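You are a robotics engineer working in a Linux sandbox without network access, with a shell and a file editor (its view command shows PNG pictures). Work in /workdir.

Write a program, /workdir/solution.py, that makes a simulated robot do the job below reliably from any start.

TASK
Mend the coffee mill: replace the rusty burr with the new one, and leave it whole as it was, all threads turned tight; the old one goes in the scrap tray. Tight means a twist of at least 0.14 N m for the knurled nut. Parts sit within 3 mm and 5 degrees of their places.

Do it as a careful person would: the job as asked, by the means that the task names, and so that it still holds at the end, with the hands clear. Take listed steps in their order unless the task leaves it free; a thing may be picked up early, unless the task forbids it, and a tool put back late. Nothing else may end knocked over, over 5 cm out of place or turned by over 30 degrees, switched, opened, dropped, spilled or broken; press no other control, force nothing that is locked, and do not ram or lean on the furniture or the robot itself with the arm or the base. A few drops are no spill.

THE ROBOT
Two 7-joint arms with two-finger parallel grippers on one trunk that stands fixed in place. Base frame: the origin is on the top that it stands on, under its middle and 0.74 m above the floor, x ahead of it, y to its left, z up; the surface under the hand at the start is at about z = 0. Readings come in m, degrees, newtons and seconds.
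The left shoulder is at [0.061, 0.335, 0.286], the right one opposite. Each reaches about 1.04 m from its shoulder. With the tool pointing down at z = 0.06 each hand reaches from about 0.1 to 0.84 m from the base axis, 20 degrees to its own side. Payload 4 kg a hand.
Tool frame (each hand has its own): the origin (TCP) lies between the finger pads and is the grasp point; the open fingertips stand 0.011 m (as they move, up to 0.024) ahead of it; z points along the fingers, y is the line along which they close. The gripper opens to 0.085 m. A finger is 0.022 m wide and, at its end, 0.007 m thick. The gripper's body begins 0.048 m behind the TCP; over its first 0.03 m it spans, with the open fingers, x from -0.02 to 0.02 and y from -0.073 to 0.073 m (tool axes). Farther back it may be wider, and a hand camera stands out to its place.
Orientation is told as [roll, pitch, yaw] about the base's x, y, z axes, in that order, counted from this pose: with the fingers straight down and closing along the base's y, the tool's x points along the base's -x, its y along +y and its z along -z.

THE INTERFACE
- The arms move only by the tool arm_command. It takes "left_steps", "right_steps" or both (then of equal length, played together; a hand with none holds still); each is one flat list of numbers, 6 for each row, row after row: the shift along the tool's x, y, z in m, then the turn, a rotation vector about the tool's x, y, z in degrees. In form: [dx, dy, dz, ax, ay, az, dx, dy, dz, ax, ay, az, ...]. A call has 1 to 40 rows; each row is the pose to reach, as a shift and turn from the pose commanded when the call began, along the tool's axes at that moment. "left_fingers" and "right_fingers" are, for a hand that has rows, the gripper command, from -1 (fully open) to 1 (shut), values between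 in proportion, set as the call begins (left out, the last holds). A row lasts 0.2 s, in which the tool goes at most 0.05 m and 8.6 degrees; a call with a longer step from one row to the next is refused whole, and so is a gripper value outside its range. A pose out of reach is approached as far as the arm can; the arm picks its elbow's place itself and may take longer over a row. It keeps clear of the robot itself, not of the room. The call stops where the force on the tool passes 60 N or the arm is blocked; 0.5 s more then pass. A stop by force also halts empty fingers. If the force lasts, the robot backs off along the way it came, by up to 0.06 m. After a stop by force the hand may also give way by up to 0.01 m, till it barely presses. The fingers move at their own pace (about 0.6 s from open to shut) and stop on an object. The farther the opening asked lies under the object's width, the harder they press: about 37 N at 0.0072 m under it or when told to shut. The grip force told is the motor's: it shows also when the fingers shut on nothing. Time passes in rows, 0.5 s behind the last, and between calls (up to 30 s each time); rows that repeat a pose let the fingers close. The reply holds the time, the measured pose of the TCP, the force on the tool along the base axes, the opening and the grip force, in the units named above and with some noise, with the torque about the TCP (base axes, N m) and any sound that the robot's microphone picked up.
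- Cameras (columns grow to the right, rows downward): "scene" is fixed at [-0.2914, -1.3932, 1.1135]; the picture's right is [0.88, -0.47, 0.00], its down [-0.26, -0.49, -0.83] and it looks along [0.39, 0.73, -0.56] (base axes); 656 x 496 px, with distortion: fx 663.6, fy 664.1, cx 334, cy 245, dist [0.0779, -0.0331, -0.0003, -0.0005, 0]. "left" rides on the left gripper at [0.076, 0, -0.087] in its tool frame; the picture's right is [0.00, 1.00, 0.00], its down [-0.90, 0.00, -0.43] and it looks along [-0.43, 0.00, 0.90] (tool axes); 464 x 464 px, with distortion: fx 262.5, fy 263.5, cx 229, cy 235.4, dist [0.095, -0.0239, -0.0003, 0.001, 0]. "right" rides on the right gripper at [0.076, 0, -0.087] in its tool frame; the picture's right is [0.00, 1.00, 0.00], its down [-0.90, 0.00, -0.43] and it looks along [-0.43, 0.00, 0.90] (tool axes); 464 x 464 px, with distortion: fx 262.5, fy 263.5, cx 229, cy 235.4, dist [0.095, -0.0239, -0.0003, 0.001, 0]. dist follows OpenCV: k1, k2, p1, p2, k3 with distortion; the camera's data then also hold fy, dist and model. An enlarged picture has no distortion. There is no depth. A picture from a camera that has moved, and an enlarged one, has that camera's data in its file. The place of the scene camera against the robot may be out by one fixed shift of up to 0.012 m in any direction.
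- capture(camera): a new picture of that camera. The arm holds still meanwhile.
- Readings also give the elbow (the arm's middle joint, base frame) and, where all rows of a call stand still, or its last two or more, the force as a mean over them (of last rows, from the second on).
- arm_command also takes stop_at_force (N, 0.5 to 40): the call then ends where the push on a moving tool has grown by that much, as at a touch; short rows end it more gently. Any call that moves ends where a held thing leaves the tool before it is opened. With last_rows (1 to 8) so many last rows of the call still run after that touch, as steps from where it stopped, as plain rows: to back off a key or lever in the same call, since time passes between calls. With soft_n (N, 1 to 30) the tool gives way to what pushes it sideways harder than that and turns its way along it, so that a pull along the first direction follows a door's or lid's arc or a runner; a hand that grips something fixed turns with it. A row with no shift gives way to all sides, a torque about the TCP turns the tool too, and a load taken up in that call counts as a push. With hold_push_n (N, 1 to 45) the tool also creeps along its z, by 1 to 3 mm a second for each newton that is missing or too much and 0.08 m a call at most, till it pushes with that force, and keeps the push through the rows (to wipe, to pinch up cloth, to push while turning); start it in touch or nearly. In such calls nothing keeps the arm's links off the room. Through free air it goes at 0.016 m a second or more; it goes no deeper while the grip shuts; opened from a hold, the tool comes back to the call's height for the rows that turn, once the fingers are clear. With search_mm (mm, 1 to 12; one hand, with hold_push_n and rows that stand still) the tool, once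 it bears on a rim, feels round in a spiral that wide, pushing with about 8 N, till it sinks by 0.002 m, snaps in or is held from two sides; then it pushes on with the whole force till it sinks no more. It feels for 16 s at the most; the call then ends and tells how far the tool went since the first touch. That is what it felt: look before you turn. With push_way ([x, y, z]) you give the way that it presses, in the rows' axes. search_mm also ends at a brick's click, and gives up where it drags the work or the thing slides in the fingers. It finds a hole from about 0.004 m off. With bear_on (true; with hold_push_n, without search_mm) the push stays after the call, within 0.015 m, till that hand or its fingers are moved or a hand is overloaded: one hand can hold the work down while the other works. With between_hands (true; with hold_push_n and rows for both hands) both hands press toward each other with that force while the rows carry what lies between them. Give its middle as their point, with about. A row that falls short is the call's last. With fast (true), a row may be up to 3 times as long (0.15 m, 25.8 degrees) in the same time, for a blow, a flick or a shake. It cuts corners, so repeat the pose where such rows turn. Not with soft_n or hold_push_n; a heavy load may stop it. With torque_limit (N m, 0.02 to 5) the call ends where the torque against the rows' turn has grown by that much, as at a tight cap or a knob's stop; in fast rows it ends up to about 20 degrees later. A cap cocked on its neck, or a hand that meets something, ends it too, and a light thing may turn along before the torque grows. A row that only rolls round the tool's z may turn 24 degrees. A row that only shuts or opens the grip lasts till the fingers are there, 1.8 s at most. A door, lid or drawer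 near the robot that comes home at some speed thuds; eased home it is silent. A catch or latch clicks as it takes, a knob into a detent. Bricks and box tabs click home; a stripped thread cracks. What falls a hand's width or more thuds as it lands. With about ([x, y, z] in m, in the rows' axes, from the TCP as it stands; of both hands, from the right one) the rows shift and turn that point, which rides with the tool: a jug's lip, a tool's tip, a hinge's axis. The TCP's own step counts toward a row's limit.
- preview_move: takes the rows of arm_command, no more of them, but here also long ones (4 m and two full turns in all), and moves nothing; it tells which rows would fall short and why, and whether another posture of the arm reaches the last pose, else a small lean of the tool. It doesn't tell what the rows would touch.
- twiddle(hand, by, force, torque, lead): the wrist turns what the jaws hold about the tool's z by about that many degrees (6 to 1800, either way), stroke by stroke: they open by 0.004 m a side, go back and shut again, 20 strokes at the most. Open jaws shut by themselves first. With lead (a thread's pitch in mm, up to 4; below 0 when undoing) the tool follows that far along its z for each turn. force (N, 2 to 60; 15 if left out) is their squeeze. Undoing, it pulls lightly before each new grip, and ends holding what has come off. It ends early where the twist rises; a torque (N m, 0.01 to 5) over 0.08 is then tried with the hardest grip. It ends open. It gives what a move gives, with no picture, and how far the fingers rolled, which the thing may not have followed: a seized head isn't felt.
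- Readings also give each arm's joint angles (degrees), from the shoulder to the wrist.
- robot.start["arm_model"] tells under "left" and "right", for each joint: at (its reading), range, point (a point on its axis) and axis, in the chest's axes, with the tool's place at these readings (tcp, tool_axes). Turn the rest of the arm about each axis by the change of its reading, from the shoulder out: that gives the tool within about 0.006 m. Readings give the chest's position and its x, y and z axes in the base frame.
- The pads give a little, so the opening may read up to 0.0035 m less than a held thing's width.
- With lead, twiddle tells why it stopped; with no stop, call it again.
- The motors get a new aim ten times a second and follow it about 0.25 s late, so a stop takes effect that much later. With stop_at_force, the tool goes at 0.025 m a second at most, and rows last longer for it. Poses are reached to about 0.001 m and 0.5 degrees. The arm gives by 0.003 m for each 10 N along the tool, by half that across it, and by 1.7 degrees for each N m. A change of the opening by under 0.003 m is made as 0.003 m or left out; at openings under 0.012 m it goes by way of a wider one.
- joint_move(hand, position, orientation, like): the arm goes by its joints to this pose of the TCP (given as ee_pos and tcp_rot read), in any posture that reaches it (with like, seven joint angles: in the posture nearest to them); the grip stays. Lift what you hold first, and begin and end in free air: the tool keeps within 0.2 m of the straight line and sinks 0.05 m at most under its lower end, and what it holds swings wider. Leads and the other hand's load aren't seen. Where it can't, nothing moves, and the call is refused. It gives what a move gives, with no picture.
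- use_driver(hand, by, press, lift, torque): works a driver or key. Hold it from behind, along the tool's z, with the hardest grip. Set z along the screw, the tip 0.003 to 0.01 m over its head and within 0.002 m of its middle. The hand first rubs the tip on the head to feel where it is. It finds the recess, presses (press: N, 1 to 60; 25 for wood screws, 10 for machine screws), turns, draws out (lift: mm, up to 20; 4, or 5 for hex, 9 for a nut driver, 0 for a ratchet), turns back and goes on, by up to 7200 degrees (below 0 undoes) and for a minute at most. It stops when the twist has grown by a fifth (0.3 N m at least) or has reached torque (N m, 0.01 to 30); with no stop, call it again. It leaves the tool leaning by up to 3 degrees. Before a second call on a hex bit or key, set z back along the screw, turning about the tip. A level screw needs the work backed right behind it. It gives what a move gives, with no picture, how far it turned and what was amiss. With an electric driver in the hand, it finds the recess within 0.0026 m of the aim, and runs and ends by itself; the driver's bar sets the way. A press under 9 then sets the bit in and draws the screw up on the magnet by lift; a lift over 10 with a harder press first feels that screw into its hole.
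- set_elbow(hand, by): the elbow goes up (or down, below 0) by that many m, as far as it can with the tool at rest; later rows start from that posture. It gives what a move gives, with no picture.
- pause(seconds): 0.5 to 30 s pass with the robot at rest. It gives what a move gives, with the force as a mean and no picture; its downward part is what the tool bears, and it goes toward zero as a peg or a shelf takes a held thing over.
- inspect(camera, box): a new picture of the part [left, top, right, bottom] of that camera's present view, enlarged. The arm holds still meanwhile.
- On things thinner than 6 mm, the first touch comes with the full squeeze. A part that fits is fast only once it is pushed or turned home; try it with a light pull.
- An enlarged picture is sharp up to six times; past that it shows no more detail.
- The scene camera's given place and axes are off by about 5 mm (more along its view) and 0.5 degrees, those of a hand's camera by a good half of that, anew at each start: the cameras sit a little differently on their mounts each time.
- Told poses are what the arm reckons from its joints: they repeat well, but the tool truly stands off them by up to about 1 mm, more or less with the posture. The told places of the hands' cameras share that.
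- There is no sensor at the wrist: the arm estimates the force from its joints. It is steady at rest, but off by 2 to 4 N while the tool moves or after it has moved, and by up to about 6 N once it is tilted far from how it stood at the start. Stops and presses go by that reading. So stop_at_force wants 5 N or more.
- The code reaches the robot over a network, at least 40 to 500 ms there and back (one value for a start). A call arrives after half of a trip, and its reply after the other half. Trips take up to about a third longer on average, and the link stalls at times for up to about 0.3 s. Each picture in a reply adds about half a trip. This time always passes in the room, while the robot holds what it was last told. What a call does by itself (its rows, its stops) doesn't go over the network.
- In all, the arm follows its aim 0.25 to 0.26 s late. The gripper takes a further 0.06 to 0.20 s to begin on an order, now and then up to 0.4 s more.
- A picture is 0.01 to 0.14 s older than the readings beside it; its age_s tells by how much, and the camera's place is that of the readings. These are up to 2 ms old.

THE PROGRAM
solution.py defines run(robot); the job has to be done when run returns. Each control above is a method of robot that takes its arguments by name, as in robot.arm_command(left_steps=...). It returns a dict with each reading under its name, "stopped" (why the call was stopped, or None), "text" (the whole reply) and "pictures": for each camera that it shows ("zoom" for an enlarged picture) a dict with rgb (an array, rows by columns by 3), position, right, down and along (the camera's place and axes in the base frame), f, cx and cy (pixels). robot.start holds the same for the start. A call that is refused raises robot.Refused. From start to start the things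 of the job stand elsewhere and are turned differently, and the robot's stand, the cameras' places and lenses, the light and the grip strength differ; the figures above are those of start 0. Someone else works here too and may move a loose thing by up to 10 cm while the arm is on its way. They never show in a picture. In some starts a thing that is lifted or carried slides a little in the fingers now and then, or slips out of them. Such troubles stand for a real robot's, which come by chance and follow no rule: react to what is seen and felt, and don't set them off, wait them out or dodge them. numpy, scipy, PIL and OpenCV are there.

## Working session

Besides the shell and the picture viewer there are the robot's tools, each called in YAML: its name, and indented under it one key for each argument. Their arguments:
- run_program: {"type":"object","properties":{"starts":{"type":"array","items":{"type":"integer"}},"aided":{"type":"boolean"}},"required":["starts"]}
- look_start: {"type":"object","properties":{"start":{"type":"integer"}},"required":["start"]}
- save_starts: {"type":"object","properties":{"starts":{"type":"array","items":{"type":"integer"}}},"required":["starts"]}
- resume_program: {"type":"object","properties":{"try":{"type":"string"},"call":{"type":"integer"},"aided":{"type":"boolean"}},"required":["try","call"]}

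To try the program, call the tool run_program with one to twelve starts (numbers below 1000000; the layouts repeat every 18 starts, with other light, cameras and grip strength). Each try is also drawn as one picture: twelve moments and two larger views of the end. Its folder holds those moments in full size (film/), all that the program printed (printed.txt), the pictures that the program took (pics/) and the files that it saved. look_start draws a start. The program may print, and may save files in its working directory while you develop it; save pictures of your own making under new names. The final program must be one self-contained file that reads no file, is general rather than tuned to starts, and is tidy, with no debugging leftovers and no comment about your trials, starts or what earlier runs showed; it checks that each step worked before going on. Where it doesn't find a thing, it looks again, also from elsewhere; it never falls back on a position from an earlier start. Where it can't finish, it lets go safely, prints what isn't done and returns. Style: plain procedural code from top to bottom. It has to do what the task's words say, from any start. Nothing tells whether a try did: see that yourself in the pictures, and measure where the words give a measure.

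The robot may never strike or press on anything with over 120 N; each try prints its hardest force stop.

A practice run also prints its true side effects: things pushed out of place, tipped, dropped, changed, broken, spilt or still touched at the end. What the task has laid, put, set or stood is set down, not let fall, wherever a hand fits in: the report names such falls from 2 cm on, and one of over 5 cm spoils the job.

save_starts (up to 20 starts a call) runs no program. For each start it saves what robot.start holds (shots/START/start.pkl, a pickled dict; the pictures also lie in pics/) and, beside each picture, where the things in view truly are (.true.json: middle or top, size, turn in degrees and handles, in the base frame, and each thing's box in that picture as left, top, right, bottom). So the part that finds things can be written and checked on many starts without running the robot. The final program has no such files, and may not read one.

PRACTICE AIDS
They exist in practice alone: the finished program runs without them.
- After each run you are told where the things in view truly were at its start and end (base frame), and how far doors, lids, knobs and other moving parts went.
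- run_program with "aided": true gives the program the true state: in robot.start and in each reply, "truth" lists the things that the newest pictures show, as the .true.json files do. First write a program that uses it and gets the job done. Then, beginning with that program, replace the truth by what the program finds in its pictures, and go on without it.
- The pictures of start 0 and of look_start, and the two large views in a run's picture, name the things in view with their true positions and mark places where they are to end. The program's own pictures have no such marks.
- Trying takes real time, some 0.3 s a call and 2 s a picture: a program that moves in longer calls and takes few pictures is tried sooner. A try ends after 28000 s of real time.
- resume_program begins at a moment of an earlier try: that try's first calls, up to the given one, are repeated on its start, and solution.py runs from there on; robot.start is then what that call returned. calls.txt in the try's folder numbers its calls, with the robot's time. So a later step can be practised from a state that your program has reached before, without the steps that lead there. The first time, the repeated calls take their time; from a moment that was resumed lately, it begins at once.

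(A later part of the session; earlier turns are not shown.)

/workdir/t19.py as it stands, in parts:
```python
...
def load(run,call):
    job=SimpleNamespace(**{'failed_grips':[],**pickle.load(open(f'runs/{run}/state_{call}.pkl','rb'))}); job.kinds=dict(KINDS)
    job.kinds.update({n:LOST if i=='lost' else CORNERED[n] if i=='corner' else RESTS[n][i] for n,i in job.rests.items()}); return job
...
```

```bash
cd /workdir && cat src/k_job.py src/z_dev.py
```

```text
# ---------------------------------------------------------------- the job

CRANK_PLAY = 1.5        # the nut takes the crank along by about so many degrees as it gets tight


def tray_places(job):
    """Poses for the rusty burr in the middle of the tray."""
    places, axes = turns_of(raised(job.things["tray"], TRAY_FLOOR), 0)
    return places - job.kinds["rusty burr"].middle * axes[..., 0], axes


def is_in_tray(job):
    return np.all(np.abs(joined(inverse(job.things["tray"]), job.things["rusty burr"])[0]) < (0.055, 0.047, 0.01))


def scrap_rusty_burr(job):
    """Set the rusty burr down in the tray; one that has fallen in is set down anew if the fingers can get at it."""
    if not is_in_tray(job) or best_grip(job, "rusty burr")[0] > -0.005:
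        grasp(job, "rusty burr", tray_places(job))
        lift(job)
        for _ in range(TRIES):
            arrived = carry(job, raised(best_of(job, tray_places(job))[1], CARRY_HEIGHT))
            if arrived and find(job, "tray") and set_down(job, best_of(job, tray_places(job))[1]):
                break
        else:
            raise Unfinished("the rusty burr does not go into the tray")
    if is_in_tray(job):
        job.done.add("rusty burr")


def is_seated(job, name):
    """Look whether a part sits in its place on the mill."""
    find(job, name)
    thing = job.things[name]
    return apart(thing[0], job.things["mill"][0]) < 0.003 and height_of(job, name, thing) < KINDS[name].seat + 0.003


def point_crank(job):
    """Turn the crank, and the burr with it, to where it pointed before."""
    for _ in range(3):
        error = wrapped(yaw_of(seat_of(job, "crank")) + CRANK_PLAY - yaw_of(job.things["crank"]))
        if abs(error) < 1.5:
            break
        grasp(job, "crank", turns_of(seat_of(job, "crank"), 360))
        roll(job, error)
        release(job, CRANK.seat)
        find(job, "crank")


def put_back(job, name):
    """One try at bringing a part into its place on the mill."""
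    symmetry = 90 if name == "new burr" else 360
    if name == "crank" and name not in job.mounted:
        take_turn(job, best_hand(job, [job.things["mill"][0]]))
        travel(job, job.hand, *viewpoints(job, job.hand, job.things["mill"][0])[0], height=LOOK_Z)
        find(job, "new burr")
    grasp(job, name, turns_of(seat_of(job, name), symmetry))
    lift(job)
    if put_on(job, symmetry, KINDS[name].seat):
        release(job, KINDS[name].seat)
        if is_seated(job, name):
            if name == "crank":
                point_crank(job)
            job.done.add(name)


def put_back_nut(job):
    """One try at setting the nut on its thread and turning it tight."""
    grasp(job, "nut", turns_of(seat_of(job, "nut"), 0))
    if "nut" not in job.mounted or job.nut_turns >= THREAD_TURNS:
        lift(job)
        if not put_on(job, 0, NUT.seat + THREAD_PITCH * THREAD_TURNS):
            return
        job.nut_turns = THREAD_TURNS
    job.twist = do_up_nut(job)
    job.done.add("nut")


def check_mill(job):
    """See that the nut is down and that the hopper has stayed in its place."""
    for name in ("nut", "hopper"):
        if not any(is_seated(job, name) for _ in range(3)):
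            raise Unfinished(f"the {name} does not sit in its place")
    job.done.add("mill")


def steps_left(job):
    """What is still to do, in order: the words for each step, its function, and the part that this takes."""
    parts = ("new burr", "hopper", "crank", "nut")
    steps = [("find the things", find_things)] * (job.gaps is None)
    steps += [(f"find the {name} again", find_again, name) for name in ("rusty burr", *parts) if job.kinds[name] is LOST]
    steps += [(f"stand the {name} up", turn_over, name) for name in parts if any(job.kinds[name] is rest for rest in RESTS[name])]
    steps += [(f"get the {name} out of its corner", take_off, name) for name in parts if job.kinds[name] is CORNERED.get(name)]
    if "rusty burr" in job.mounted:
        steps += [(f"take off the {name}", take_off, name) for name in parts[::-1] if name in job.mounted]
    ends = [("rusty burr", "put the rusty burr in the scrap tray", scrap_rusty_burr)]
    ends += [(name, f"put on the {name}", put_back, name) for name in parts[:-1]]
    ends += [("nut", "put on the nut and turn it tight", put_back_nut), ("mill", "check the mill", check_mill)]
    return steps + [step for name, *step in ends if name not in job.done]


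def new_job(robot):
    job = SimpleNamespace(robot=robot, reply=robot.start, hand=None, held=None, grip=None, gaps=None, things={},
                          kinds=dict(KINDS), mounted={"nut", "crank", "hopper", "rusty burr"}, done=set(),
                          nut_turns=0.0, hopper_emptied=False, failed_grips=[], calibrated=set(), eyes={}, overviews=[])
    for hand in HANDS:
        job.eyes[hand] = seen_from(pose(job, hand), view_of(robot.start["pictures"][hand], np.zeros(6)))
    return job


def do_step(job, step, *arguments):
    """Do a step; a part that gets lost on the way is noted, to be found again first."""
    try:
        step(job, *arguments)
    except Lost as loss:
        name = str(loss)
        if job.held or name not in RESTS:
            raise Unfinished(f"the {name} is not to be seen") from loss
        print(f"The {name} is not in the fingers; looking for it.")
        note_loss(job, name, job.things[name][0])
        job.hopper_emptied = False
        draw_back(job, opening(job))


def stand_back(job):
    travel(job, job.hand, *survey_pose(job.hand, *SURVEY[-1]))


def let_go(job):
    """Set down whatever the hand holds, and take the hand away."""
    try:
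        if job.held and job.held not in job.mounted:
            park(job)
        if job.hand:
            job.held = None
            draw_back(job, opening(job))
            stand_back(job)
    except Exception as trouble:
        print(f"The hand stays where it is: {trouble}.")


def run(robot):
    job, begun = new_job(robot), Counter()
    try:
        while steps_left(job):
            words, *step = steps_left(job)[0]
            begun[words] += 1
            if begun[words] > 2 * TRIES:
                raise Unfinished(f"all tries to {words} have failed")
            do_step(job, *step)
        stand_back(job)
        print(f"The mill is mended; its nut took a twist of {job.twist:.2f} N m.")
    except Exception as trouble:
        print(f"Stopped: {trouble}. Not done: {'; '.join(step[0] for step in steps_left(job)) or 'take the hand away'}.")
        let_go(job)


# ---------------------------------------------------------------- dev
import pickle, traceback, time, sys
INJECT=0; SEED=0
DEV=SimpleNamespace(depth=0,truth={},job=None,log=[],last=None,tag='',calls=0,states=0,rng=None,first=None)
def trace(*a):
    with open('trace.txt','a') as f: print('  '*DEV.depth+' '.join(str(x) for x in a),file=f)
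TN={'mill':'coffee mill','nut':'knurled nut','crank':'mill crank','hopper':'copper hopper','rusty burr':'rusty burr','new burr':'new burr','tray':'handmill scrap'}
def fmt(x):
    if isinstance(x,tuple) and len(x)==2 and isinstance(x[1],np.ndarray) and x[1].shape==(3,3):
        if x[1][2,2]<0:
            y,l=yaw_and_lean(x[1]); return f"T({x[0][0]*1e3:.1f},{x[0][1]*1e3:.1f},{x[0][2]*1e3:.1f} y{y:.0f} l{np.linalg.norm(l):.1f})"
        return f"P({x[0][0]*1e3:.1f},{x[0][1]*1e3:.1f},{x[0][2]*1e3:.1f} y{yaw_of(x):.1f} t{tilt_of(x):.1f})"
    if isinstance(x,(tuple,list)): return '['+' '.join(fmt(y) for y in x)+']'
    if isinstance(x,np.ndarray): return str(np.round(x,3).tolist()) if x.size<8 else 'arr'
    if isinstance(x,(float,np.floating)): return f"{x:.4f}"
    if isinstance(x,SimpleNamespace): return ''
    return str(x)[:110]
def tru(name):
    t=DEV.truth.get(TN.get(name))
    if not t: return ''
    c=t.get('centre',t.get('top')); return f" | true {c[0]*1e3:.0f},{c[1]*1e3:.0f} z{t.get('foot_top_z')} y{t.get('yaw')} t{t.get('tilt')}"
def state(job):
    h=job.hand
    if not h: return f" t={job.reply['t']}"
    r=job.reply
    return f" t={r['t']} {h[0]} {fmt(pose(job,h))} F{r[h+'_contact_force']} o{r[h+'_opening']} g{r[h+'_finger_force']} el{r[h+'_elbow'][2]:.2f}"
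def wrap(name,head=False,st=True,truth=False):
    f=globals()[name]
    def g(*a,**k):
        if head: trace('>',name,fmt(a[1:])); DEV.depth+=1
        if name in('closer_look','height_of','check_hold','calibrate'): DEV.tag=(name,)+tuple(x for x in a[1:] if isinstance(x,str))
        try: r=f(*a,**k)
        except Exception as e:
            if not isinstance(e,Unfinished) and not hasattr(e,'shown'): e.shown=1; trace(traceback.format_exc())
            trace('!',name,repr(e)); raise
        finally:
            if head: DEV.depth-=1
        job=DEV.job
        nm=[x for x in a[1:] if isinstance(x,str) and x in TN]+[job.held or ('mill' if name=='calibrate' else 'nut')]
        trace('<' if head else '.',name,'' if head else fmt(a[1:]),'->',fmt(r),state(job) if st else '',tru(nm[0]) if truth else '')
        return r
    g.__name__=name; globals()[name]=g
for n in ('find_things','take_off','scrap_rusty_burr','put_back','put_back_nut','check_mill','grasp','put_on','park','identify','do_up_nut','undo_nut'): wrap(n,True)
for n in ('lower','stroke','mean_twist','release','travel'): wrap(n)
for n in ('closer_look','height_of','calibrate','check_hold'): wrap(n,st=False,truth=True)
_hold_fit=hold_fit
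def hold_fit(*a):
    r=_hold_fit(*a); trace('  hold',fmt(r)); return r
wrap("carry")
_fitted=fitted
def fitted(views,shape,thing,slack,windows,mount_slack=None):
    r=_fitted(views,shape,thing,slack,windows,mount_slack)
    if DEV.tag and DEV.tag[0] in('calibrate',): trace('  fit',fmt(r),np.round(rotvec_of(r[0][1]),1),np.round(views[0].mount*[1e3,1e3,1e3,1,1,1],1) if mount_slack else '')
    return r
_play=play
def play(job,hand,path,gap=None,**o):
    if INJECT and job.held and not o and gap is None and len(path)>3 and sys._getframe(1).f_code.co_name in('carry','move') and not any(f.name in('undo_nut','set_down','empty_hopper','turn_over','put_on') and (f.name!='put_on' or sys._getframe(1).f_code.co_name!='carry') for f in traceback.extract_stack()):
        if not DEV.rng: DEV.rng=np.random.default_rng(int(abs(job.robot.start['left_ee_pos'][0])*1e4)+SEED)
        for k,t in enumerate(path[:-1]):
            if length(joined(t,inverse(job.grip))[0]-job.things[job.held][0])>0.025 and DEV.rng.random()<INJECT*(2 if job.held in('nut','crank','new burr') else 0.5):
                if k: _play(job,hand,path[:k])
                name=job.held; job.held=None
                _play(job,hand,path[k:k+2],gap=job.kinds[name].width+0.012); job.held=name; job.things[name]=held_pose(job); job.held=None
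                job.reply=job.robot.pause(seconds=1); print('INJECTED',end=''); raise Lost(name)
    r=_play(job,hand,path,gap,**o)
    if r: trace('  stop:',r[:150])
    return r
class Spy:
    def __init__(s,robot): s.r=robot; s.start=robot.start; s.Refused=robot.Refused
    def __getattr__(s,n):
        def call(**k):
            DEV.calls+=1; r=getattr(s.r,n)(**k)
            for key in r:
                if 'sound' in key or 'heard' in key: trace('  SOUND',key,r[key])
            if r.get('pictures'):
                T={t['name']:t for t in r.get('truth',[])}; DEV.truth.update(T); job=DEV.job; h=k['camera']
                p=dict(list(r['pictures'].values())[0]); p['rgb']=cv2.imencode('.png',np.asarray(p['rgb'],np.uint8))[1]
                DEV.log.append(dict(n=len(DEV.log),call=n,tag=DEV.tag,hand=h,pic=p,pose=pose(job,h),opening=job.reply[h+'_opening'],mount=job.eyes[h].mount.copy(),truth={a:b for a,b in T.items() if a in TN.values()},things=dict(job.things),held=job.held,grip=job.grip,mounted=set(job.mounted),t=job.reply['t']))
                trace(f'  #{len(DEV.log)-1}',n)
            return r
        return call
_pose=pose
def pose(job,hand):
    DEV.job=job; return _pose(job,hand)
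def kind_no(n,k): return 'lost' if k is LOST else 'corner' if k is CORNERED.get(n) else 'up' if k is KINDS[n] else [x is k for x in RESTS[n]].index(True)
def save_state(job,label):
    d={k:v for k,v in vars(job).items() if k not in('robot','reply','overviews','kinds','glance')}
    d['rests']={n:kind_no(n,k) for n,k in job.kinds.items() if k is not KINDS[n]}
    pickle.dump(d,open(f'state_{DEV.calls}.pkl','wb')); trace('STATE',DEV.calls,label)
_do_step=do_step
def do_step(job,step,*a):
    save_state(job,(step.__name__,a))
    if DEV.first: f,DEV.first=DEV.first,None; return _do_step(job,f)
    if UNTIL and UNTIL(job): raise SystemExit
    return _do_step(job,step,*a)
_note_loss=note_loss
def note_loss(job,name,place):
    trace('SLIP',name,fmt(job.things[name]),state(job),job.reply['stopped']); DEV.truth.pop(TN[name],None)
    print('  from',np.round(place*1e3).astype(int),'call',DEV.calls); _note_loss(job,name,place)
_squeeze=squeeze
def squeeze(job,name):
    r=_squeeze(job,name); (r or trace('  squeeze failed',opening(job))); DEV.gript=job.reply['t']; return r
DEV.gript=0
_search=search
def search(job,name):
    DEV.tag=('search',name)
    try: _search(job,name)
    finally:
        print('  search',name,kind_no(name,job.kinds[name]),np.round(job.things[name][0]*1e3).astype(int),tru(name))
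_best_rest=best_rest
def best_rest(*a):
    r=_best_rest(*a); trace('best_rest',fmt(a[3]),'->',fmt(r[0]),fmt(r[2])); return r
for n in ('is_on_spindle','turn_over','lay_handy','empty_hopper','newly_covered'): wrap(n,n!='newly_covered')
import os
RESUME=None; UNTIL=None; ORIG=None
#RESUME_HERE
if RESUME:
    def new_job(robot):
        global RESUME
        if isinstance(RESUME,list):
            def when(r):
                import re
                for x in open(f'/workdir/{r[0]}/calls.txt'):
                    m=re.findall(r'[0-9.]+',x)
                    if m and m[0].rstrip('.')==str(r[1]): return min(abs(float(y)-robot.start['t']) for y in m[1:4] if y!='.')
            RESUME=min(RESUME,key=when)
        job=SimpleNamespace(**{'done':set(),'failed_grips':[],'hopper_emptied':False,'twist':0,**pickle.load(open(f'/workdir/{RESUME[0]}/state_{RESUME[1]}.pkl','rb'))},robot=robot,reply=robot.start,overviews=[],kinds=dict(KINDS))
        job.kinds.update({n:LOST if i=='lost' else CORNERED[n] if i=='corner' else RESTS[n][i] for n,i in getattr(job,'rests',{}).items()})
        for l in pickle.load(open(f'/workdir/runs/{ORIG or RESUME[0][5:]}/log.pkl','rb')):
            if l['call']=='capture' and 'tray' not in l['things'] and l['opening']>0.08:
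                p=dict(l['pic']); p['rgb']=cv2.imdecode(p['rgb'],1); v=view_of(p,l['mount']); v.hand,v.tool=l['hand'],l['pose']; job.overviews.append(v)
        DEV.calls=RESUME[1]; DEV.job=job; DEV.first=RESUME[2] if RESUME[2:] else None
        if 'left_ee_pos' not in job.reply: DEV.calls+=1; job.reply=robot.r.pause(seconds=0.5)
        job.glance=snapshot(job,job.hand) if job.hand else None
        return job
_run=run
def run(robot):
    t0=time.process_time()
    try: _run(Spy(robot))
    except SystemExit: pass
    finally:
        pickle.dump(DEV.log,open('log.pkl','wb')); trace('cpu',time.process_time()-t0)
```

```bash
cd /workdir && cat src/h_fallen.py src/d_things.py
```

```text
# ---------------------------------------------------------------- parts that have fallen

def newly_covered(job, name, before):
    """Take an earlier overview anew. Returns the places at which the table has since been covered by something unknown."""
    take_turn(job, before.hand)
    travel(job, job.hand, *before.tool)
    now, cells = snapshot(job, job.hand), level_grid(CHART_MIDDLE, CHART_REACH, 0.005, 0.005)
    shown = past_the_fingers(now)
    for other in loose_parts(job, name):
        spots = pixels(now, placed(job.kinds[other].hull, job.things[other])[:, :3])
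        cv2.fillConvexPoly(shown, cv2.convexHull(spots.astype(np.int32)), 0)
    shown = sampled(cv2.erode(shown, np.ones((7, 7))), pixels(now, cells)) > 0.5
    table = np.median(np.dstack(tints(before))[bare_table(before) > 0], 0)
    old, new = (sampled(np.dstack(tints(view)), pixels(view, cells)) for view in (before, now))
    covered = shown & (length(old - table) < 0.6 * length(table)) & (length(new - old) > 0.45 * length(table))
    patches, count = ndimage.label(ndimage.binary_opening(covered, np.ones((2, 2))))
    return [at(cells[patches == index + 1].mean(0), 0) for index in range(count) if np.sum(patches == index + 1) > 7]


def places_to_search(job, name):
    """One after another: where a part was lost, the tray and the mill's plate if they are near, and what has been
    newly covered on the table, going by the nearest overviews first."""
    near = job.things[name][0]
    ledges = [raised(job.things["tray"], TRAY_FLOOR)[0]] + [at(job.things["mill"][0], PLATE)] * ("hopper" not in job.mounted)
    visited = [near] + [place for place in ledges if apart(place, near) < 0.2]
    yield from visited
    for before in sorted(job.overviews, key=lambda view: apart(view.position + 0.4 * view.axes[:, 2], near)):
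        if ease(job, before.hand, before.tool) > -0.01 and bare_table(before).any():
            for place in sorted(newly_covered(job, name, before), key=lambda place: apart(place, near)):
                if min(length(place - other) for other in visited) > 0.02:
                    visited.append(place)
                    yield place


def views_of(job, place, radius):
    """Plain and enlarged pictures of a place, from all the sides to which a hand can get."""
    preferred = best_hand(job, [place])
    take_turn(job, max(HANDS, key=lambda hand: min(len(viewpoints(job, hand, place)), 2) + 0.5 * (hand == preferred)))
    set_fingers(job, FULL_OPENING)
    plain, enlarged = [], []
    for tool in viewpoints(job, job.hand, place) or [pose(job, job.hand)]:
        travel(job, job.hand, *tool, height=LOOK_Z)
        plain.append(snapshot(job, job.hand))
        enlarged.append(close_up(job, job.hand, ring(radius, 0.01, 12), upright(place, 0), 0.0))
    return plain, enlarged


def best_rest(job, name, views, place):
    """The share of edges found, the kind and the pose of whichever rest of a part best fits two of the views of a place."""
    rests = [(0.0, None, None)]
    for kind in [KINDS[name]] + RESTS[name]:
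        edges = np.vstack([kind.edges, KNOB]) if kind is CRANK else kind.edges
        for start in [start for view in views for start in matches(view, edges, kind.symmetry, place, 0.04 + kind.middle, 0.0015, 2)]:
            fits = sorted((fitted([view], edges, start, ON_THE_LEVEL, (0.003, 0.0015, 0.001)) for view in views), key=lambda fit: -fit[1])
            thing = upright(at(fits[0][0][0], place[2]), yaw_of(fits[0][0]))
            if fits[0][1] > FOUND and is_vacant(job, name, thing[0]):
                rests.append((np.mean([share for _, share in fits[:2]]), kind, thing))
    return max(rests, key=lambda rest: rest[0])


def is_on_spindle(job, name):
    """Look whether a lost part sits on the spindle, at whatever height, and keep its pose if so."""
    kind, fits = KINDS[name], []
    middle = at(job.things["mill"][0], kind.seat + kind.columns[0][3] / 2)
    plain, views = views_of(job, middle, kind.radius + kind.middle + 0.02)
    find(job, "mill")
    axis = job.things["mill"][0]
    for z in np.linspace(kind.seat, min(kind.entry, kind.seat + 0.012), 4):
        start = matches(views[0], kind.edges, kind.symmetry, at(axis, z), 0.002, 0.001, 1)[0]
        fits.append(fitted(views, kind.edges, start, (0.001, 0.001, 0.01, 0.02, 0.02, 10), (0.003, 0.0015, 0.001)))
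    thing, share = max(fits, key=lambda fit: fit[1])
    if share > SURE:
        job.kinds[name], job.things[name], job.glance = kind, turned_least(job, name, kind, thing), plain[0]
        job.mounted.add(name)
    return share > SURE


def empty_hopper(job, name):
    """Tip the hopper low over the table, so that a part in its bowl rolls out, and stand it aside."""
    if "crank" in job.mounted:
        take_off(job, "crank")
    grasp(job, "hopper")
    lift(job)
    places, cost = parking_places(job, "hopper", job.things["mill"][0])
    tipping = ORIGIN, turned((105, 0, 0))
    room = ease(job, job.hand, joined(joined(raised(places, 0.048), job.grip), tipping), 0, {"hopper"})
    carry_to_table(job, places, cost - 2 * room, 0.048)
    tool = pose(job, job.hand)
    move(job, job.hand, *joined(tool, tipping), rest=4)
    move(job, job.hand, *tool)
    job.hopper_emptied = True
    note_loss(job, name, tool[0])
    park(job)


def search(job, name):
    """Find a lost part and how it lies, or tip it out of the hopper."""
    near, size = job.things[name][0], max(kind.radius for kind in RESTS[name])
    if apart(near, job.things["mill"][0]) < 0.2 and is_on_spindle(job, name):
        return
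    fits = []
    for place in places_to_search(job, name):
        plain, enlarged = views_of(job, place, size + 0.045)
        fits.append((*best_rest(job, name, enlarged, place), plain[0]))
        if fits[-1][0] > SURE:
            break
    share, kind, thing, glance = max(fits, key=lambda fit: fit[0])
    if share > FOUND:
        job.kinds[name], job.things[name], job.glance = kind, turned_least(job, name, kind, thing), glance
    elif name in ("nut", "crank") and apart(near, job.things["hopper"][0]) < 0.15 and not job.hopper_emptied:
        empty_hopper(job, name)
    elif not is_on_spindle(job, name):
        raise Unfinished(f"the {name} is nowhere to be seen")


def is_cramped(job, name):
    return name not in job.mounted and job.kinds[name] is not LOST and best_grip(job, name)[0] < 0


def find_again(job, name):
    """Find a lost part, and stand aside those others that keep the hands from it."""
    search(job, name)
    if name in CORNERED and is_upright(job, name) and is_cramped(job, name):
        job.kinds[name] = CORNERED[name]
    for other in sorted(set(loose_parts(job, name)) - job.done):
        if is_upright(job, other) and apart(job.things[other][0], job.things[name][0]) < 0.13 and is_cramped(job, name):
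            take_off(job, other)


def lay_handy(job, name):
    """Take a fallen part out of a tight corner, and lay it down as it lay where there is room to turn it over."""
    kind = job.kinds[name]
    grasp(job, name)
    lift(job)
    places, cost = parking_places(job, name, job.things[name][0], 7)
    room = np.min([ease_with(job, job.hand, name, (ends[0][:, None], ends[1][:, None]), kind.grips)
                   for ends in (places, joined(places, kind.righted))], 0).max(-1)
    lower(job, joined(carry_to_table(job, places, cost - 2 * room), job.grip))


def turn_over(job, name):
    """Take a fallen part, turn it toward the upright, and let it settle on a free place."""
    kind, found = job.kinds[name], job.things[name]
    if not kind.symmetry:
        job.things[name] = max((spun(found, spin) for spin in SPINS),
                               key=lambda thing: ease_with(job, job.hand, name, thing, kind.grips).max())
    places, cost = parking_places(job, name, found[0], 7)
    targets = joined(places, kind.righted)
    if best_grip(job, name, targets)[0] < 0:
        lay_handy(job, name)
    else:
        grasp(job, name, targets)
        lift(job)
        tool = joined(carry_to_table(job, targets, cost), job.grip)
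        lower(job, raised(tool, max(0.002 - fingertips_low(tool, kind.width + FINGER_PLAY), 0)))
    release(job, 0.0)
    note_loss(job, name, job.things[name][0])

# ---------------------------------------------------------------- the things
# A thing's frame stands in the middle of its foot. It is found by its edges and looks the same after a turn by
# symmetry (0: round). Its columns (x, y, radius, top) enclose it; from above it covers a radius around x = middle.
# Of a part, seat and entry are the heights of its foot on the mill when home and where it begins to go on;
# grips are the tool's possible poses in its frame, and width is what the fingers then read.

def grips_at(point, depth, leans, spins):
    """Tool poses with a point so far ahead of the TCP, at all these leans and turns about the part's z."""
    return stacked([joined(upright(ORIGIN, spin), backed((np.array(point), tool_axes(0, lean)), depth))
                    for lean in leans for spin in spins])


def body(profile, x=0.0):
    """Rings round a turned body whose profile is told as radius and height."""
    return np.vstack([ring(radius, z, 12, ALWAYS, x) for radius, z in profile])


ALL_ROUND = range(0, 360, 10)
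SPINDLE_TOP, PLATE, TRAY_FLOOR = 0.206, 0.113, 0.004
THREAD_PITCH, THREAD_TURNS, TIGHT = 0.001, 6.2, 0.14
SPINDLE = np.vstack([ring(0.002, SPINDLE_TOP, 24), ring(0.003, SPINDLE_TOP - 0.001, 24, FAR_SIDE)])
SCREWS = np.vstack([ring(0.0029, 0.1157, 8, ALWAYS, x, y) for x in (-0.0496, 0.0496) for y in (-0.0496, 0.0496)])
BURR_PROFILE = [(0.022, 0.0), (0.022, 0.002), (0.0116, 0.0235), (0.0095, 0.0245), (0.0095, 0.0677), (0.0068, 0.0803)]
NUT_PROFILE = [(0.0141, 0.0), (0.0141, 0.0115), (0.0119, 0.012), (0.0085, 0.015), (0.0045, 0.017), (0.0005, 0.0175)]
HOPPER_PROFILE = [(0.0245, 0.0), (0.0245, 0.027), (0.039, 0.038), (0.048, 0.05), (0.051, 0.062)]
KNOB_PROFILE = [(0.0066, 0.005), (0.0058, 0.013), (0.0122, 0.0245), (0.0122, 0.034), (0.009, 0.038)]
KNOB_X = 0.087
KNOB = ring(0.0121, 0.028, 32, x=KNOB_X)

MILL = SimpleNamespace(
    edges=np.vstack([oblong(0.0631, 0.0631, 0.112, 14), SCREWS]), symmetry=90, radius=0.097,
    columns=[(0, 0, 0.075, PLATE), (0, 0, 0.015, SPINDLE_TOP)]
    + [(x, y, 0.032, PLATE) for x in (-0.046, 0.046) for y in (-0.046, 0.046)])
TRAY = SimpleNamespace(
    edges=oblong(0.0617, 0.0541, 0.028, 14), symmetry=180, radius=0.08,
    columns=[(0, 0, 0.056, TRAY_FLOOR)] + [(x, y, 0.004, z) for x, y, z in oblong(0.06, 0.052, 0.028, 5)[:, :3]])
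NUT = SimpleNamespace(
    edges=np.vstack([ring(0.0116, 0.012, 24), ring(0.0138, 0.011, 40, FAR_SIDE), ring(0.0138, 0.0, 40, NEAR_SIDE)]),
    symmetry=0, hull=body(NUT_PROFILE), columns=[(0, 0, 0.014, 0.018)], middle=0.0, radius=0.014,
    seat=0.196, entry=SPINDLE_TOP, grips=grips_at((0, 0, 0.002), FINGERTIP, [ORIGIN], ALL_ROUND), width=0.0278)
CRANK = SimpleNamespace(
    edges=np.vstack([oblong(0.0118, 0.0118, 0.0118, 8), oblong(0.0063, 0.0063, 0.0118, 6),
                     oblong(0.0118, 0.0118, 0.0, 6, NEAR_SIDE)]
                    + [line((0.014, y, 0.0045), (0.07, y, 0.0045), 16) for y in (-0.0087, 0.0087)]),
    symmetry=360, hull=np.vstack([oblong(0.012, 0.012, z, 4) for z in (0, 0.012)] + [line((0.01, 0, 0), (0.08, 0, 0), 5)]
                                 + [body([(0.009, 0)] + KNOB_PROFILE, KNOB_X)]),
    columns=[(0, 0, 0.017, 0.012), (0.03, 0, 0.015, 0.005), (0.06, 0, 0.015, 0.005), (KNOB_X, 0, 0.012, 0.038)],
    middle=0.043, radius=0.056, seat=0.183, entry=0.1935,
    grips=grips_at((0, 0, 0.002), FINGERTIP, [ORIGIN], (0, 180)), width=0.024)
HOPPER = SimpleNamespace(
    edges=np.vstack([ring(0.0509, 0.061, 56), ring(0.0488, 0.0625, 24), ring(0.0237, 0.0275, 28),
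                     ring(0.0152, 0.0275, 20)]),
    symmetry=0, hull=body(HOPPER_PROFILE), columns=[(0, 0, 0.052, 0.063)], middle=0.0, radius=0.052,
    seat=PLATE, entry=0.122, grips=grips_at((0, -0.0507, 0.0725), 0, [(11.5, 0, 0)], ALL_ROUND), width=0.005)
BURR = SimpleNamespace(
    edges=np.vstack([ring(0.0035, 0.0803, 24), oblong(0.0059, 0.0059, 0.0803, 8), ring(0.0095, 0.0677, 20),
                     ring(0.0116, 0.0235, 20, NEAR_SIDE), ring(0.022, 0.0006, 40)]),
    symmetry=90, hull=body(BURR_PROFILE), columns=[(0, 0, 0.022, 0.024), (0, 0, 0.01, 0.082)], middle=0.0, radius=0.022,
    seat=PLATE, entry=SPINDLE_TOP,
    grips=grips_at((0, 0, 0.065), 0, [(0, pitch, 0) for pitch in range(-24, 33, 4)], ALL_ROUND), width=0.0188)
KINDS = {"mill": MILL, "tray": TRAY, "nut": NUT, "crank": CRANK, "hopper": HOPPER, "rusty burr": BURR, "new burr": BURR}


# ---------------------------------------------------------------- how a part that has fallen may lie
# Each such rest counts as a kind of thing with a level frame of its own. righted is the pose in which it is let go
# when it is turned over; from there it settles the right way up, or into the next rest on the way to that.

def thinned(hull):
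    """Some points of a hull, spread evenly over it."""
    return hull[np.unique(np.round(hull[:, :3] / 0.02), True, axis=0)[1], :3]


def tipped(hull, rotvec):
    """The pose in which a hull, turned by a rotation vector, touches the table with its middle above the origin."""
    points = hull[:, :3] @ turned(rotvec).T
    return -at((points.min(0) + points.max(0)) / 2, points[:, 2].min()), turned(rotvec)


def flanks(profile, side, x=0.0):
    """The two outlines of a turned body that lie toward a side and away from it."""
    corners = [np.array([(x, 0, z) + sign * radius * np.array(side) for radius, z in profile]) for sign in (-1, 1)]
    return np.vstack([line(one, other, int(length(other - one) / 0.0018)) for row in corners for one, other in zip(row, row[1:])])


def fingertips_low(tool, gap):
    """The height of the fingertips' lowest corner."""
    return tool[0][2] + FINGERTIP * tool[1][2, 2] - np.abs(tool[1][2, :2]) @ (0.011, gap / 2 + 0.007)


def grips_off_the_table(holds, width):
    """Tool poses from pairs of a point between the fingertips and the tool's axes, raised clear of the table."""
    grips = [backed(hold, FINGERTIP - 0.012) for hold in holds]
    return stacked([raised(grip, max(0.002 - fingertips_low(grip, width + 0.012), 0)) for grip in grips])


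def rest_of(part, tipping, edges, holds, width, righting, leans=range(-56, 57, 8), yaw=0, symmetry=360):
    """A part tipped by a rotation vector. Its edges and the points to hold are told in its own frame; the tool,
    at a yaw, may lean about the line along which it closes."""
    frame = tipped(part.hull, tipping)
    hull, edges = placed(part.hull, frame), placed(np.vstack(edges), frame)
    edges = edges[(edges[:, 6] == ALWAYS) | (edges[:, 6] * np.cross(edges[:, 3:6], frame[1][:, 2])[:, 2] > 0.3)]
    edges[:, 6] = ALWAYS
    axes = [tool_axes(yaw + half, lean * heading(yaw + 90)) @ turned((side, 0, 0))
            for half in (0, 180) for lean in leans for side in (0, -16, 16)]
    return SimpleNamespace(
        edges=edges, symmetry=symmetry, hull=hull, columns=[(x, y, 0.004, z) for x, y, z in thinned(hull)],
        middle=0.0, radius=length(hull[:, :2]).max(), width=width, righted=tipped(hull, righting),
        grips=grips_off_the_table([(frame[0] + frame[1] @ hold, tool) for hold in holds for tool in axes], width))


def cornered(part, *holds):
    """An upright part with steeply leaning grips, at points and yaws, that serve to get it out of a tight corner."""
    holds = [(np.array(point), tool_axes(yaw) @ turned((0, pitch, 0)))
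             for point, yaws in holds for yaw in yaws for pitch in range(-48, 49, 12)]
    return SimpleNamespace(**{**vars(part), "grips": grips_off_the_table(holds, part.width)})


def crank_on_its_side(side):
    corners = [(x, side * 0.0118, z) for x, z in ((-0.0118, 0), (0.0118, 0), (0.0118, 0.0118), (-0.0118, 0.0118))]
    edges = [line(corners[index - 1], corners[index], 6) for index in range(4)] + [flanks(KNOB_PROFILE, (1, 0, 0), KNOB_X)]
    edges += [line((0.013, side * 0.0087, z), (0.08, side * 0.0087, z), 14) for z in (0, 0.0045)]
    return rest_of(CRANK, (side * 82, 1.4, -side * 1.6), edges, [(KNOB_X, 0, 0.029)], 0.024, (-side * 64, 0, 0), yaw=90)


LYING_BURR = rest_of(
    BURR, (0, 100.4, 0),
    [flanks(BURR_PROFILE[:5], (0, 1, 0)), line((-0.006, -0.006, 0.082), (-0.006, 0.006, 0.082), 5)]
    + [ring(radius, z, count, NEAR_SIDE) for radius, z, count in ((0.022, 0, 40), (0.011, 0.024, 20), (0.0095, 0.0695, 20))],
    [(0, 0, z) for z in (0.052, 0.038, 0.064)], BURR.width, (0, -88, 0))
RESTS = {
    "nut": [
        rest_of(NUT, (0, 90, 0), [flanks(NUT_PROFILE, (0, 1, 0))] + [ring(0.0141, z, 32, NEAR_SIDE) for z in (0, 0.0115)],
                [(0, 0, 0.008)], NUT.width, (0, -66, 0)),
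        rest_of(NUT, (0, 180, 0), [ring(0.0141, 0, 32), ring(0.0032, 0, 32)],
                [(0, 0, 0.006)], NUT.width, (0, -90, 0), symmetry=0)],
    "crank": [
        crank_on_its_side(1), crank_on_its_side(-1),
        rest_of(CRANK, (0, -163.5, 0), [oblong(0.0118, 0.0118, 0, 6), oblong(0.0075, 0.0075, 0, 3)]
                + [line((0.014, y, 0), (0.085, y, 0), 16) for y in (-0.0087, 0.0087)]
                + [arc[arc[:, 0] > KNOB_X] for arc in (ring(0.0087, 0, 20, x=0.0891), KNOB)],
                [(x, 0, 0.002) for x in (0.05, 0.065)], 0.0174, (56, 0, 0))],
    "hopper": [
        rest_of(HOPPER, (0, 66, 0), [flanks(HOPPER_PROFILE, (0, 1, 0)), ring(0.0509, 0.062, 56), ring(0.0245, 0, 36, NEAR_SIDE)],
                [(0, 0, 0.011)], 0.049, (0, -48, 0), (-12, -6, 0)),
        rest_of(HOPPER, (0, 180, 0), [ring(0.0509, 0.06, 48), ring(0.0245, 0, 32), ring(0.015, 0, 24)],
                [(0, 0, 0.012)], 0.049, (0, -108, 0), (40, 48, 56), symmetry=0)],
    "rusty burr": [LYING_BURR],
    "new burr": [LYING_BURR],
}
CORNERED = {
    "nut": cornered(NUT, ((0, 0, 0.006), ALL_ROUND)),
    "crank": cornered(CRANK, ((0, 0, 0.006), (0, 180)), ((KNOB_X, 0, 0.029), ALL_ROUND)),
    **dict.fromkeys(("rusty burr", "new burr"), cornered(BURR, ((0, 0, 0.06), ALL_ROUND))),
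}
LOST = SimpleNamespace(columns=[(0, 0, 0.08, 0.0)])


def shape_of(job, name):
    """A thing's edges; those of the mill and its burr depend on what else is on it."""
    if name == "new burr" and {name, "hopper"} <= job.mounted:
        return BURR.edges[BURR.edges[:, 2] > 0.06]
    if name != "mill":
        return job.kinds[name].edges
    if "nut" not in job.mounted:
        return np.vstack([MILL.edges, SPINDLE])
    return np.vstack([MILL.edges] + [placed(part.edges, upright(part.seat * UP, 0)) for part in (HOPPER, NUT)])


def is_upright(job, name):
    return job.kinds[name] is KINDS[name]


def seat_of(job, name):
    """The pose that a part has on the whole mill."""
    return joined(job.things["mill"], upright(KINDS[name].seat * UP, job.crank_turn))


def turned_least(job, name, kind, thing):
    """Of the level poses that look the same as this one, that nearest to how the thing was turned before."""
    former = yaw_of(job.things[name])
    return upright(thing[0], former + (wrapped(yaw_of(thing) - former, kind.symmetry) if kind.symmetry else 0))


def note_loss(job, name, place):
    """Keep that a part is somewhere about a place."""
    job.kinds[name], job.things[name] = LOST, upright(at(place, 0), yaw_of(job.things[name]))
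    job.mounted.discard(name)
    job.done.discard(name)


def note_pose(job, name, thing):
    """Keep a thing's new pose; what is on the mill goes along with it."""
    if name == "mill":
        change = joined(thing, inverse(job.things["mill"]))
        job.things.update({part: joined(change, job.things[part]) for part in job.mounted & set(job.things)})
    job.things[name] = thing
```

```bash
cd /workdir && ls runs/049_start46* && grep STATE runs/049_start46/trace.txt; tail -n 30 runs/049_start46/printed.txt; cat tr.sh
```

```text
calls.txt
film
film.png
log.pkl
pics
printed.txt
solution.py
state_0.pkl
state_109.pkl
state_133.pkl
state_154.pkl
state_176.pkl
state_202.pkl
state_225.pkl
state_272.pkl
state_41.pkl
state_891.pkl
trace.txt
STATE 0 ('find_things', ())
STATE 41 ('take_off', ('nut',))
STATE 109 ('take_off', ('crank',))
STATE 133 ('take_off', ('hopper',))
STATE 154 ('scrap_rusty_burr', ())
STATE 176 ('put_back', ('new burr',))
STATE 202 ('put_back', ('hopper',))
STATE 225 ('put_back', ('crank',))
STATE 272 ('put_back_nut', ())
STATE 891 ('check_mill', ())
The mill is mended; its nut took a twist of 0.17 N m.
#!/bin/bash
# tr.sh run [from-pattern] [n]
grep -v '#[0-9]' runs/$1/trace.txt | grep -v 'best_of\|\. travel\|closer_look \[[a-z]* mill.* 0\.[5-9][0-9]*\]' | sed -e 's/ el0\.[0-9]* *//; s/ t0\.0)/)/g; s/\(left\|right\) //; s/stopped in row/row/; s/; the commanded.*//' | awk -v p="${2:-.}" 'f||$0~p{f=1;print}' | cut -c1-170 | head -${3:-60}
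```

```bash
cd /workdir && ./tr.sh 049_start46 "do_up_nut" 60; sed -n '300,345p' runs/049_start46/calls.txt | cut -c1-220
```

```text
  > do_up_nut []
    . stroke [-220] -> None  t=467.9 r T(243.9,-79.8,226.7 y124 l0.4) F[2.3, -4.6, 3.7] o0.0279 g34.1
    . stroke [-220] -> None  t=481.8 r T(243.4,-79.4,225.9 y125 l0.3) F[2.3, -4.1, 3.2] o0.0276 g34.0
    . stroke [-220] -> None  t=495.9 r T(243.8,-79.7,226.6 y125 l0.6) F[2.4, -4.8, 5.5] o0.0267 g33.8
    . stroke [-220] -> None  t=507.9 r T(243.9,-80.3,225.5 y124 l0.6) F[5.9, -5.3, 1.7] o0.0276 g34.2
    . stroke [-220] -> None  t=519.8 r T(243.8,-79.8,225.5 y124 l0.2) F[4.3, -3.5, 1.1] o0.0276 g34.0
    . stroke [-220] -> None  t=530.8 r T(244.1,-80.4,224.5 y124 l0.3) F[5.2, -7.0, 1.8] o0.0267 g33.7
    . stroke [-220] -> None  t=542.5 r T(243.6,-79.8,223.2 y124 l0.9) F[2.9, -3.4, 1.4] o0.0276 g33.4
    . stroke [-220] -> None  t=554.2 r T(244.3,-80.0,223.2 y124 l0.5) F[1.9, -7.7, -0.9] o0.0279 g33.8
    . stroke [-220] -> None  t=566.9 r T(243.7,-79.5,222.3 y124 l0.2) F[2.2, -5.3, 1.0] o0.0267 g33.0
      stop: row 3 (hand): the torque grew by the amount asked
    . stroke [-220] -> row 3 (hand): the torque grew by the amount asked
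    . mean_twist [] -> -0.0210  t=596.5 r T(244.8,-78.8,223.0 y-155 l0.2) F[4.9, -2.8, 0.4] o0.0279 g33.8
      stop: row 9 (hand): the torque grew by the amount asked
    . stroke [-220] -> row 9 (hand): the torque grew by the amount asked
    . mean_twist [] -> 0.1620  t=625.8 r T(243.9,-79.2,222.5 y-155 l0.1) F[5.1, -1.4, 1.9] o0.0276 g34.0
    . mean_twist [] -> 0.1545  t=647.4 r T(243.5,-79.1,222.4 y-155 l0.4) F[4.1, -2.7, 0.5] o0.0276 g33.7
      stop: row 2 (hand): the torque grew by the amount asked
    . stroke [-220] -> row 2 (hand): the torque grew by the amount asked
    . mean_twist [] -> 0.2020  t=677.1 r T(243.8,-79.0,221.8 y-155 l0.4) F[4.5, -1.8, -0.5] o0.0276 g34.0
    . mean_twist [] -> 0.1670  t=698.0 r T(243.4,-79.2,222.4 y-154 l0.1) F[4.9, -2.1, 0.9] o0.0276 g33.8
      stop: row 2 (hand): the torque grew by the amount asked
    . stroke [-220] -> row 2 (hand): the torque grew by the amount asked
    . mean_twist [] -> 0.1760  t=726.7 r T(243.7,-78.9,222.1 y-154 l0.3) F[4.3, -1.8, 1.0] o0.0276 g34.0
    . mean_twist [] -> 0.0970  t=748.5 r T(244.3,-78.7,221.6 y-155 l0.4) F[3.3, -2.5, 1.6] o0.0276 g33.4
      stop: row 3 (hand): the torque grew by the amount asked
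    . stroke [-220] -> row 3 (hand): the torque grew by the amount asked
    . mean_twist [] -> 0.1555  t=776.6 r T(244.1,-78.9,221.4 y-155 l0.4) F[3.7, -3.0, 2.3] o0.0276 g33.5
    . mean_twist [] -> 0.1520  t=797.6 r T(244.0,-79.0,222.1 y-155 l0.4) F[4.8, -2.6, 1.9] o0.0276 g34.5
      stop: row 4 (hand): the torque grew by the amount asked
    . stroke [-220] -> row 4 (hand): the torque grew by the amount asked
    . mean_twist [] -> 0.2040  t=826.2 r T(244.4,-78.5,222.2 y-155 l0.5) F[5.7, -3.2, 2.2] o0.0276 g33.8
    . mean_twist [] -> 0.1485  t=848.6 r T(244.1,-78.7,222.2 y-154 l0.2) F[5.4, -1.7, 0.3] o0.0276 g34.5
      stop: row 3 (hand): the torque grew by the amount asked
    . stroke [-220] -> row 3 (hand): the torque grew by the amount asked
    . mean_twist [] -> 0.1650  t=877.4 r T(243.2,-79.1,221.8 y-155 l0.3) F[3.2, -2.5, 0.9] o0.0276 g33.3
    . mean_twist [] -> 0.1405  t=898.4 r T(243.3,-78.9,222.1 y-155 l0.6) F[4.7, -2.0, 2.8] o0.0276 g34.5
      stop: row 3 (hand): the torque grew by the amount asked
    . stroke [-220] -> row 3 (hand): the torque grew by the amount asked
    . mean_twist [] -> 0.1915  t=927.2 r T(243.9,-79.0,222.5 y-155 l0.2) F[5.5, -2.9, 3.3] o0.0276 g33.3
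    . mean_twist [] -> 0.1510  t=948.9 r T(243.6,-78.9,221.8 y-155 l0.1) F[3.8, -2.3, 2.1] o0.0276 g33.6
      stop: row 3 (hand): the torque grew by the amount asked
    . stroke [-220] -> row 3 (hand): the torque grew by the amount asked
    . mean_twist [] -> 0.0910  t=977.5 r T(244.4,-78.4,222.6 y-155 l0.4) F[3.4, -1.1, 1.9] o0.0276 g33.4
      stop: row 3 (hand): the torque grew by the amount asked
    . stroke [-220] -> row 3 (hand): the torque grew by the amount asked
    . mean_twist [] -> 0.1570  t=1007.2 r T(244.2,-78.8,222.3 y-155 l0.1) F[1.2, 0.4, 1.3] o0.0276 g33.5
    . mean_twist [] -> 0.1580  t=1028.9 r T(243.3,-78.8,222.1 y-155 l0.2) F[5.9, -2.2, 1.7] o0.0276 g34.0
      stop: row 3 (hand): the torque grew by the amount asked
    . stroke [-220] -> row 3 (hand): the torque grew by the amount asked
    . mean_twist [] -> 0.1280  t=1057.9 r T(244.1,-78.4,221.8 y-155 l0.4) F[5.7, -0.9, 2.5] o0.0276 g33.6
      stop: row 3 (hand): the torque grew by the amount asked
    . stroke [-220] -> row 3 (hand): the torque grew by the amount asked
    . mean_twist [] -> 0.1255  t=1087.9 r T(243.6,-78.9,222.4 y-155 l0.1) F[1.2, -0.3, 1.7] o0.0276 g33.7
      stop: row 3 (hand): the torque grew by the amount asked
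    . stroke [-220] -> row 3 (hand): the torque grew by the amount asked
    . mean_twist [] -> 0.1455  t=1116.8 r T(244.1,-78.4,223.0 y-155 l0.4) F[4.4, -2.0, 2.0] o0.0276 g33.7
    . mean_twist [] -> 0.1730  t=1139.4 r T(243.8,-78.7,221.4 y-155 l0.1) F[5.4, -1.0, 2.8] o0.0276 g33.7
  < do_up_nut  -> 0.1730  t=1142.2 r T(242.7,-78.1,296.3 y-155 l0.1) F[0.9, 1.5, -0.2] o0.0456 g0.2
< put_back_nut  -> None  t=1142.2 r T(242.7,-78.1,296.3 y-155 l0.1) F[0.9, 1.5, -0.2] o0.0456 g0.2
300 473.3 s arm_command
301 474.1 s arm_command
302 475.4 s arm_command
303 481.8 s arm_command
304 487.4 s arm_command
305 488.2 s arm_command
306 489.5 s arm_command
307 495.9 s arm_command
308 501.8 s arm_command
309 502.6 s arm_command
310 503.6 s arm_command
311 507.9 s arm_command
312 513.5 s arm_command
313 514.3 s arm_command
314 515.6 s arm_command
315 519.8 s arm_command
316 524.6 s arm_command
317 525.4 s arm_command
318 526.6 s arm_command
319 530.8 s arm_command
320 536.1 s arm_command
321 537.0 s arm_command
322 538.3 s arm_command
323 542.5 s arm_command
324 548.0 s arm_command
325 548.9 s arm_command
326 550.1 s arm_command
327 554.2 s arm_command
328 559.9 s arm_command
329 560.8 s arm_command
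330 562.0 s arm_command
331 566.9 s arm_command
332 572.4 s arm_command
333 573.3 s arm_command
334 574.5 s arm_command
335 575.7 s arm_command
336 578.1 s arm_command
337 579.0 s arm_command
338 580.0 s arm_command
339 580.8 s arm_command
340 581.7 s arm_command
341 582.5 s arm_command
342 583.3 s arm_command
343 584.1 s arm_command
344 585.0 s arm_command
345 585.8 s arm_command
```

```bash
cd /workdir && for d in runs/049_start*; do echo $d $(grep 'mean_twist' $d/trace.txt | sed -e 's/.*-> \([-0-9.]*\).* \([lr]\) T.*F\(\[[^]]*\]\).* g\([0-9.]*\).*/\1(\2 g\4 \3)/' | head -4); done; python - <<'E'
import pickle
L=pickle.load(open('/workdir/runs/049_start46/log.pkl','rb'))
print(L[-1]['truth'])
print(L[0]['truth'])
E
```

```text
runs/049_start36 0.3450(r g33.6 [-1.6, 1.0, -1.6]) 0.2985(r g33.2 [1.1, 2.3, 1.3])
runs/049_start37 0.2000(r g41.0 [-1.8, 0.1, 1.4]) 0.1620(r g41.1 [3.5, 2.7, -0.7]) 0.2510(r g41.0 [-1.7, -1.2, -0.2]) 0.2540(r g41.2 [-1.4, -1.4, -0.4])
runs/049_start38 0.1420(r g30.7 [0.4, 0.0, -2.0]) 0.1900(r g30.7 [1.5, 0.9, -0.7])
runs/049_start39 0.1540(r g36.1 [0.5, -2.9, 0.7]) 0.2485(r g35.3 [1.6, -4.1, 0.3])
runs/049_start40 0.2625(r g38.6 [-2.0, 2.2, 1.4]) 0.3035(r g38.4 [1.8, 1.5, 0.8])
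runs/049_start41 0.2960(l g35.4 [-0.2, -2.7, -0.1]) 0.3205(l g35.2 [-1.1, -3.5, -0.7])
runs/049_start42 0.2130(r g37.1 [1.0, -2.8, 0.2]) 0.3005(r g36.8 [1.0, -2.4, 2.1])
runs/049_start43 0.0705(l g38.1 [2.7, -2.6, 0.0]) 0.0580(l g37.4 [3.3, -2.8, 0.0]) 0.1465(l g37.6 [-1.3, -0.7, 1.3]) 0.2190(l g38.2 [-0.7, -4.4, -0.1])
runs/049_start44 0.0420(l g37.5 [-2.3, -4.9, 2.3]) 0.2315(l g38.1 [1.5, -0.5, 0.7]) 0.2315(l g37.6 [0.3, -2.9, 0.7])
runs/049_start45 0.0210(r g40.2 [1.1, 0.7, 0.5]) 0.3395(r g39.7 [1.3, 0.8, 2.0]) 0.3475(r g39.8 [2.2, 0.3, -0.1])
runs/049_start46 -0.0210(r g33.8 [4.9, -2.8, 0.4]) 0.1620(r g34.0 [5.1, -1.4, 1.9]) 0.1545(r g33.7 [4.1, -2.7, 0.5]) 0.2020(r g34.0 [4.5, -1.8, -0.5])
runs/049_start47 0.0110(l g34.5 [0.8, -0.6, -0.1]) 0.2305(l g34.5 [2.4, -0.7, -1.1]) 0.2625(l g34.9 [1.4, -0.7, -0.9])
{'coffee mill': {'name': 'coffee mill', 'centre': [0.243, -0.079, 0.103], 'size': [0.136, 0.136, 0.206], 'yaw': -33.0, 'tilt': 0, 'foot_top_z': [0.0, 0.206]}, 'new burr': {'name': 'new burr', 'centre': [0.243, -0.078, 0.154], 'size': [0.044, 0.044, 0.082], 'yaw': -122.0, 'tilt': 0, 'foot_top_z': [0.113, 0.195]}, 'copper hopper': {'name': 'copper hopper', 'centre': [0.244, -0.078, 0.144], 'size': [0.101, 0.098, 0.062], 'yaw': -30.0, 'tilt': 0, 'foot_top_z': [0.113, 0.176]}, 'mill crank': {'name': 'mill crank', 'centre': [0.279, -0.103, 0.201], 'size': [0.11, 0.025, 0.038], 'yaw': -34.0, 'tilt': 2, 'foot_top_z': [0.18, 0.222]}, 'knurled nut': {'name': 'knurled nut', 'centre': [0.243, -0.079, 0.205], 'size': [0.028, 0.028, 0.018], 'yaw': 137.0, 'tilt': 0, 'foot_top_z': [0.196, 0.214]}, 'rusty burr': {'name': 'rusty burr', 'centre': [0.79, -0.128, 0.045], 'size': [0.044, 0.044, 0.082], 'yaw': -27.0, 'tilt': 0, 'foot_top_z': [0.004, 0.086]}}
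{'coffee mill': {'name': 'coffee mill', 'centre': [0.243, -0.079, 0.103], 'size': [0.136, 0.136, 0.206], 'yaw': -32.0, 'tilt': 0, 'foot_top_z': [0.0, 0.206]}, 'new burr': {'name': 'new burr', 'centre': [0.22, 0.124, 0.041], 'size': [0.044, 0.044, 0.082], 'yaw': -139.0, 'tilt': 0, 'foot_top_z': [0.0, 0.082]}, 'copper hopper': {'name': 'copper hopper', 'centre': [0.243, -0.079, 0.144], 'size': [0.101, 0.098, 0.062], 'yaw': -32.0, 'tilt': 0, 'foot_top_z': [0.113, 0.176]}, 'mill crank': {'name': 'mill crank', 'centre': [0.281, -0.103, 0.201], 'size': [0.11, 0.025, 0.038], 'yaw': -32.0, 'tilt': 2, 'foot_top_z': [0.18, 0.222]}, 'knurled nut': {'name': 'knurled nut', 'centre': [0.243, -0.079, 0.205], 'size': [0.028, 0.028, 0.018], 'yaw': -32.0, 'tilt': 0, 'foot_top_z': [0.196, 0.214]}, 'rusty burr': {'name': 'rusty burr', 'centre': [0.244, -0.079, 0.154], 'size': [0.044, 0.044, 0.082], 'yaw': -32.0, 'tilt': 0, 'foot_top_z': [0.113, 0.195]}}
```

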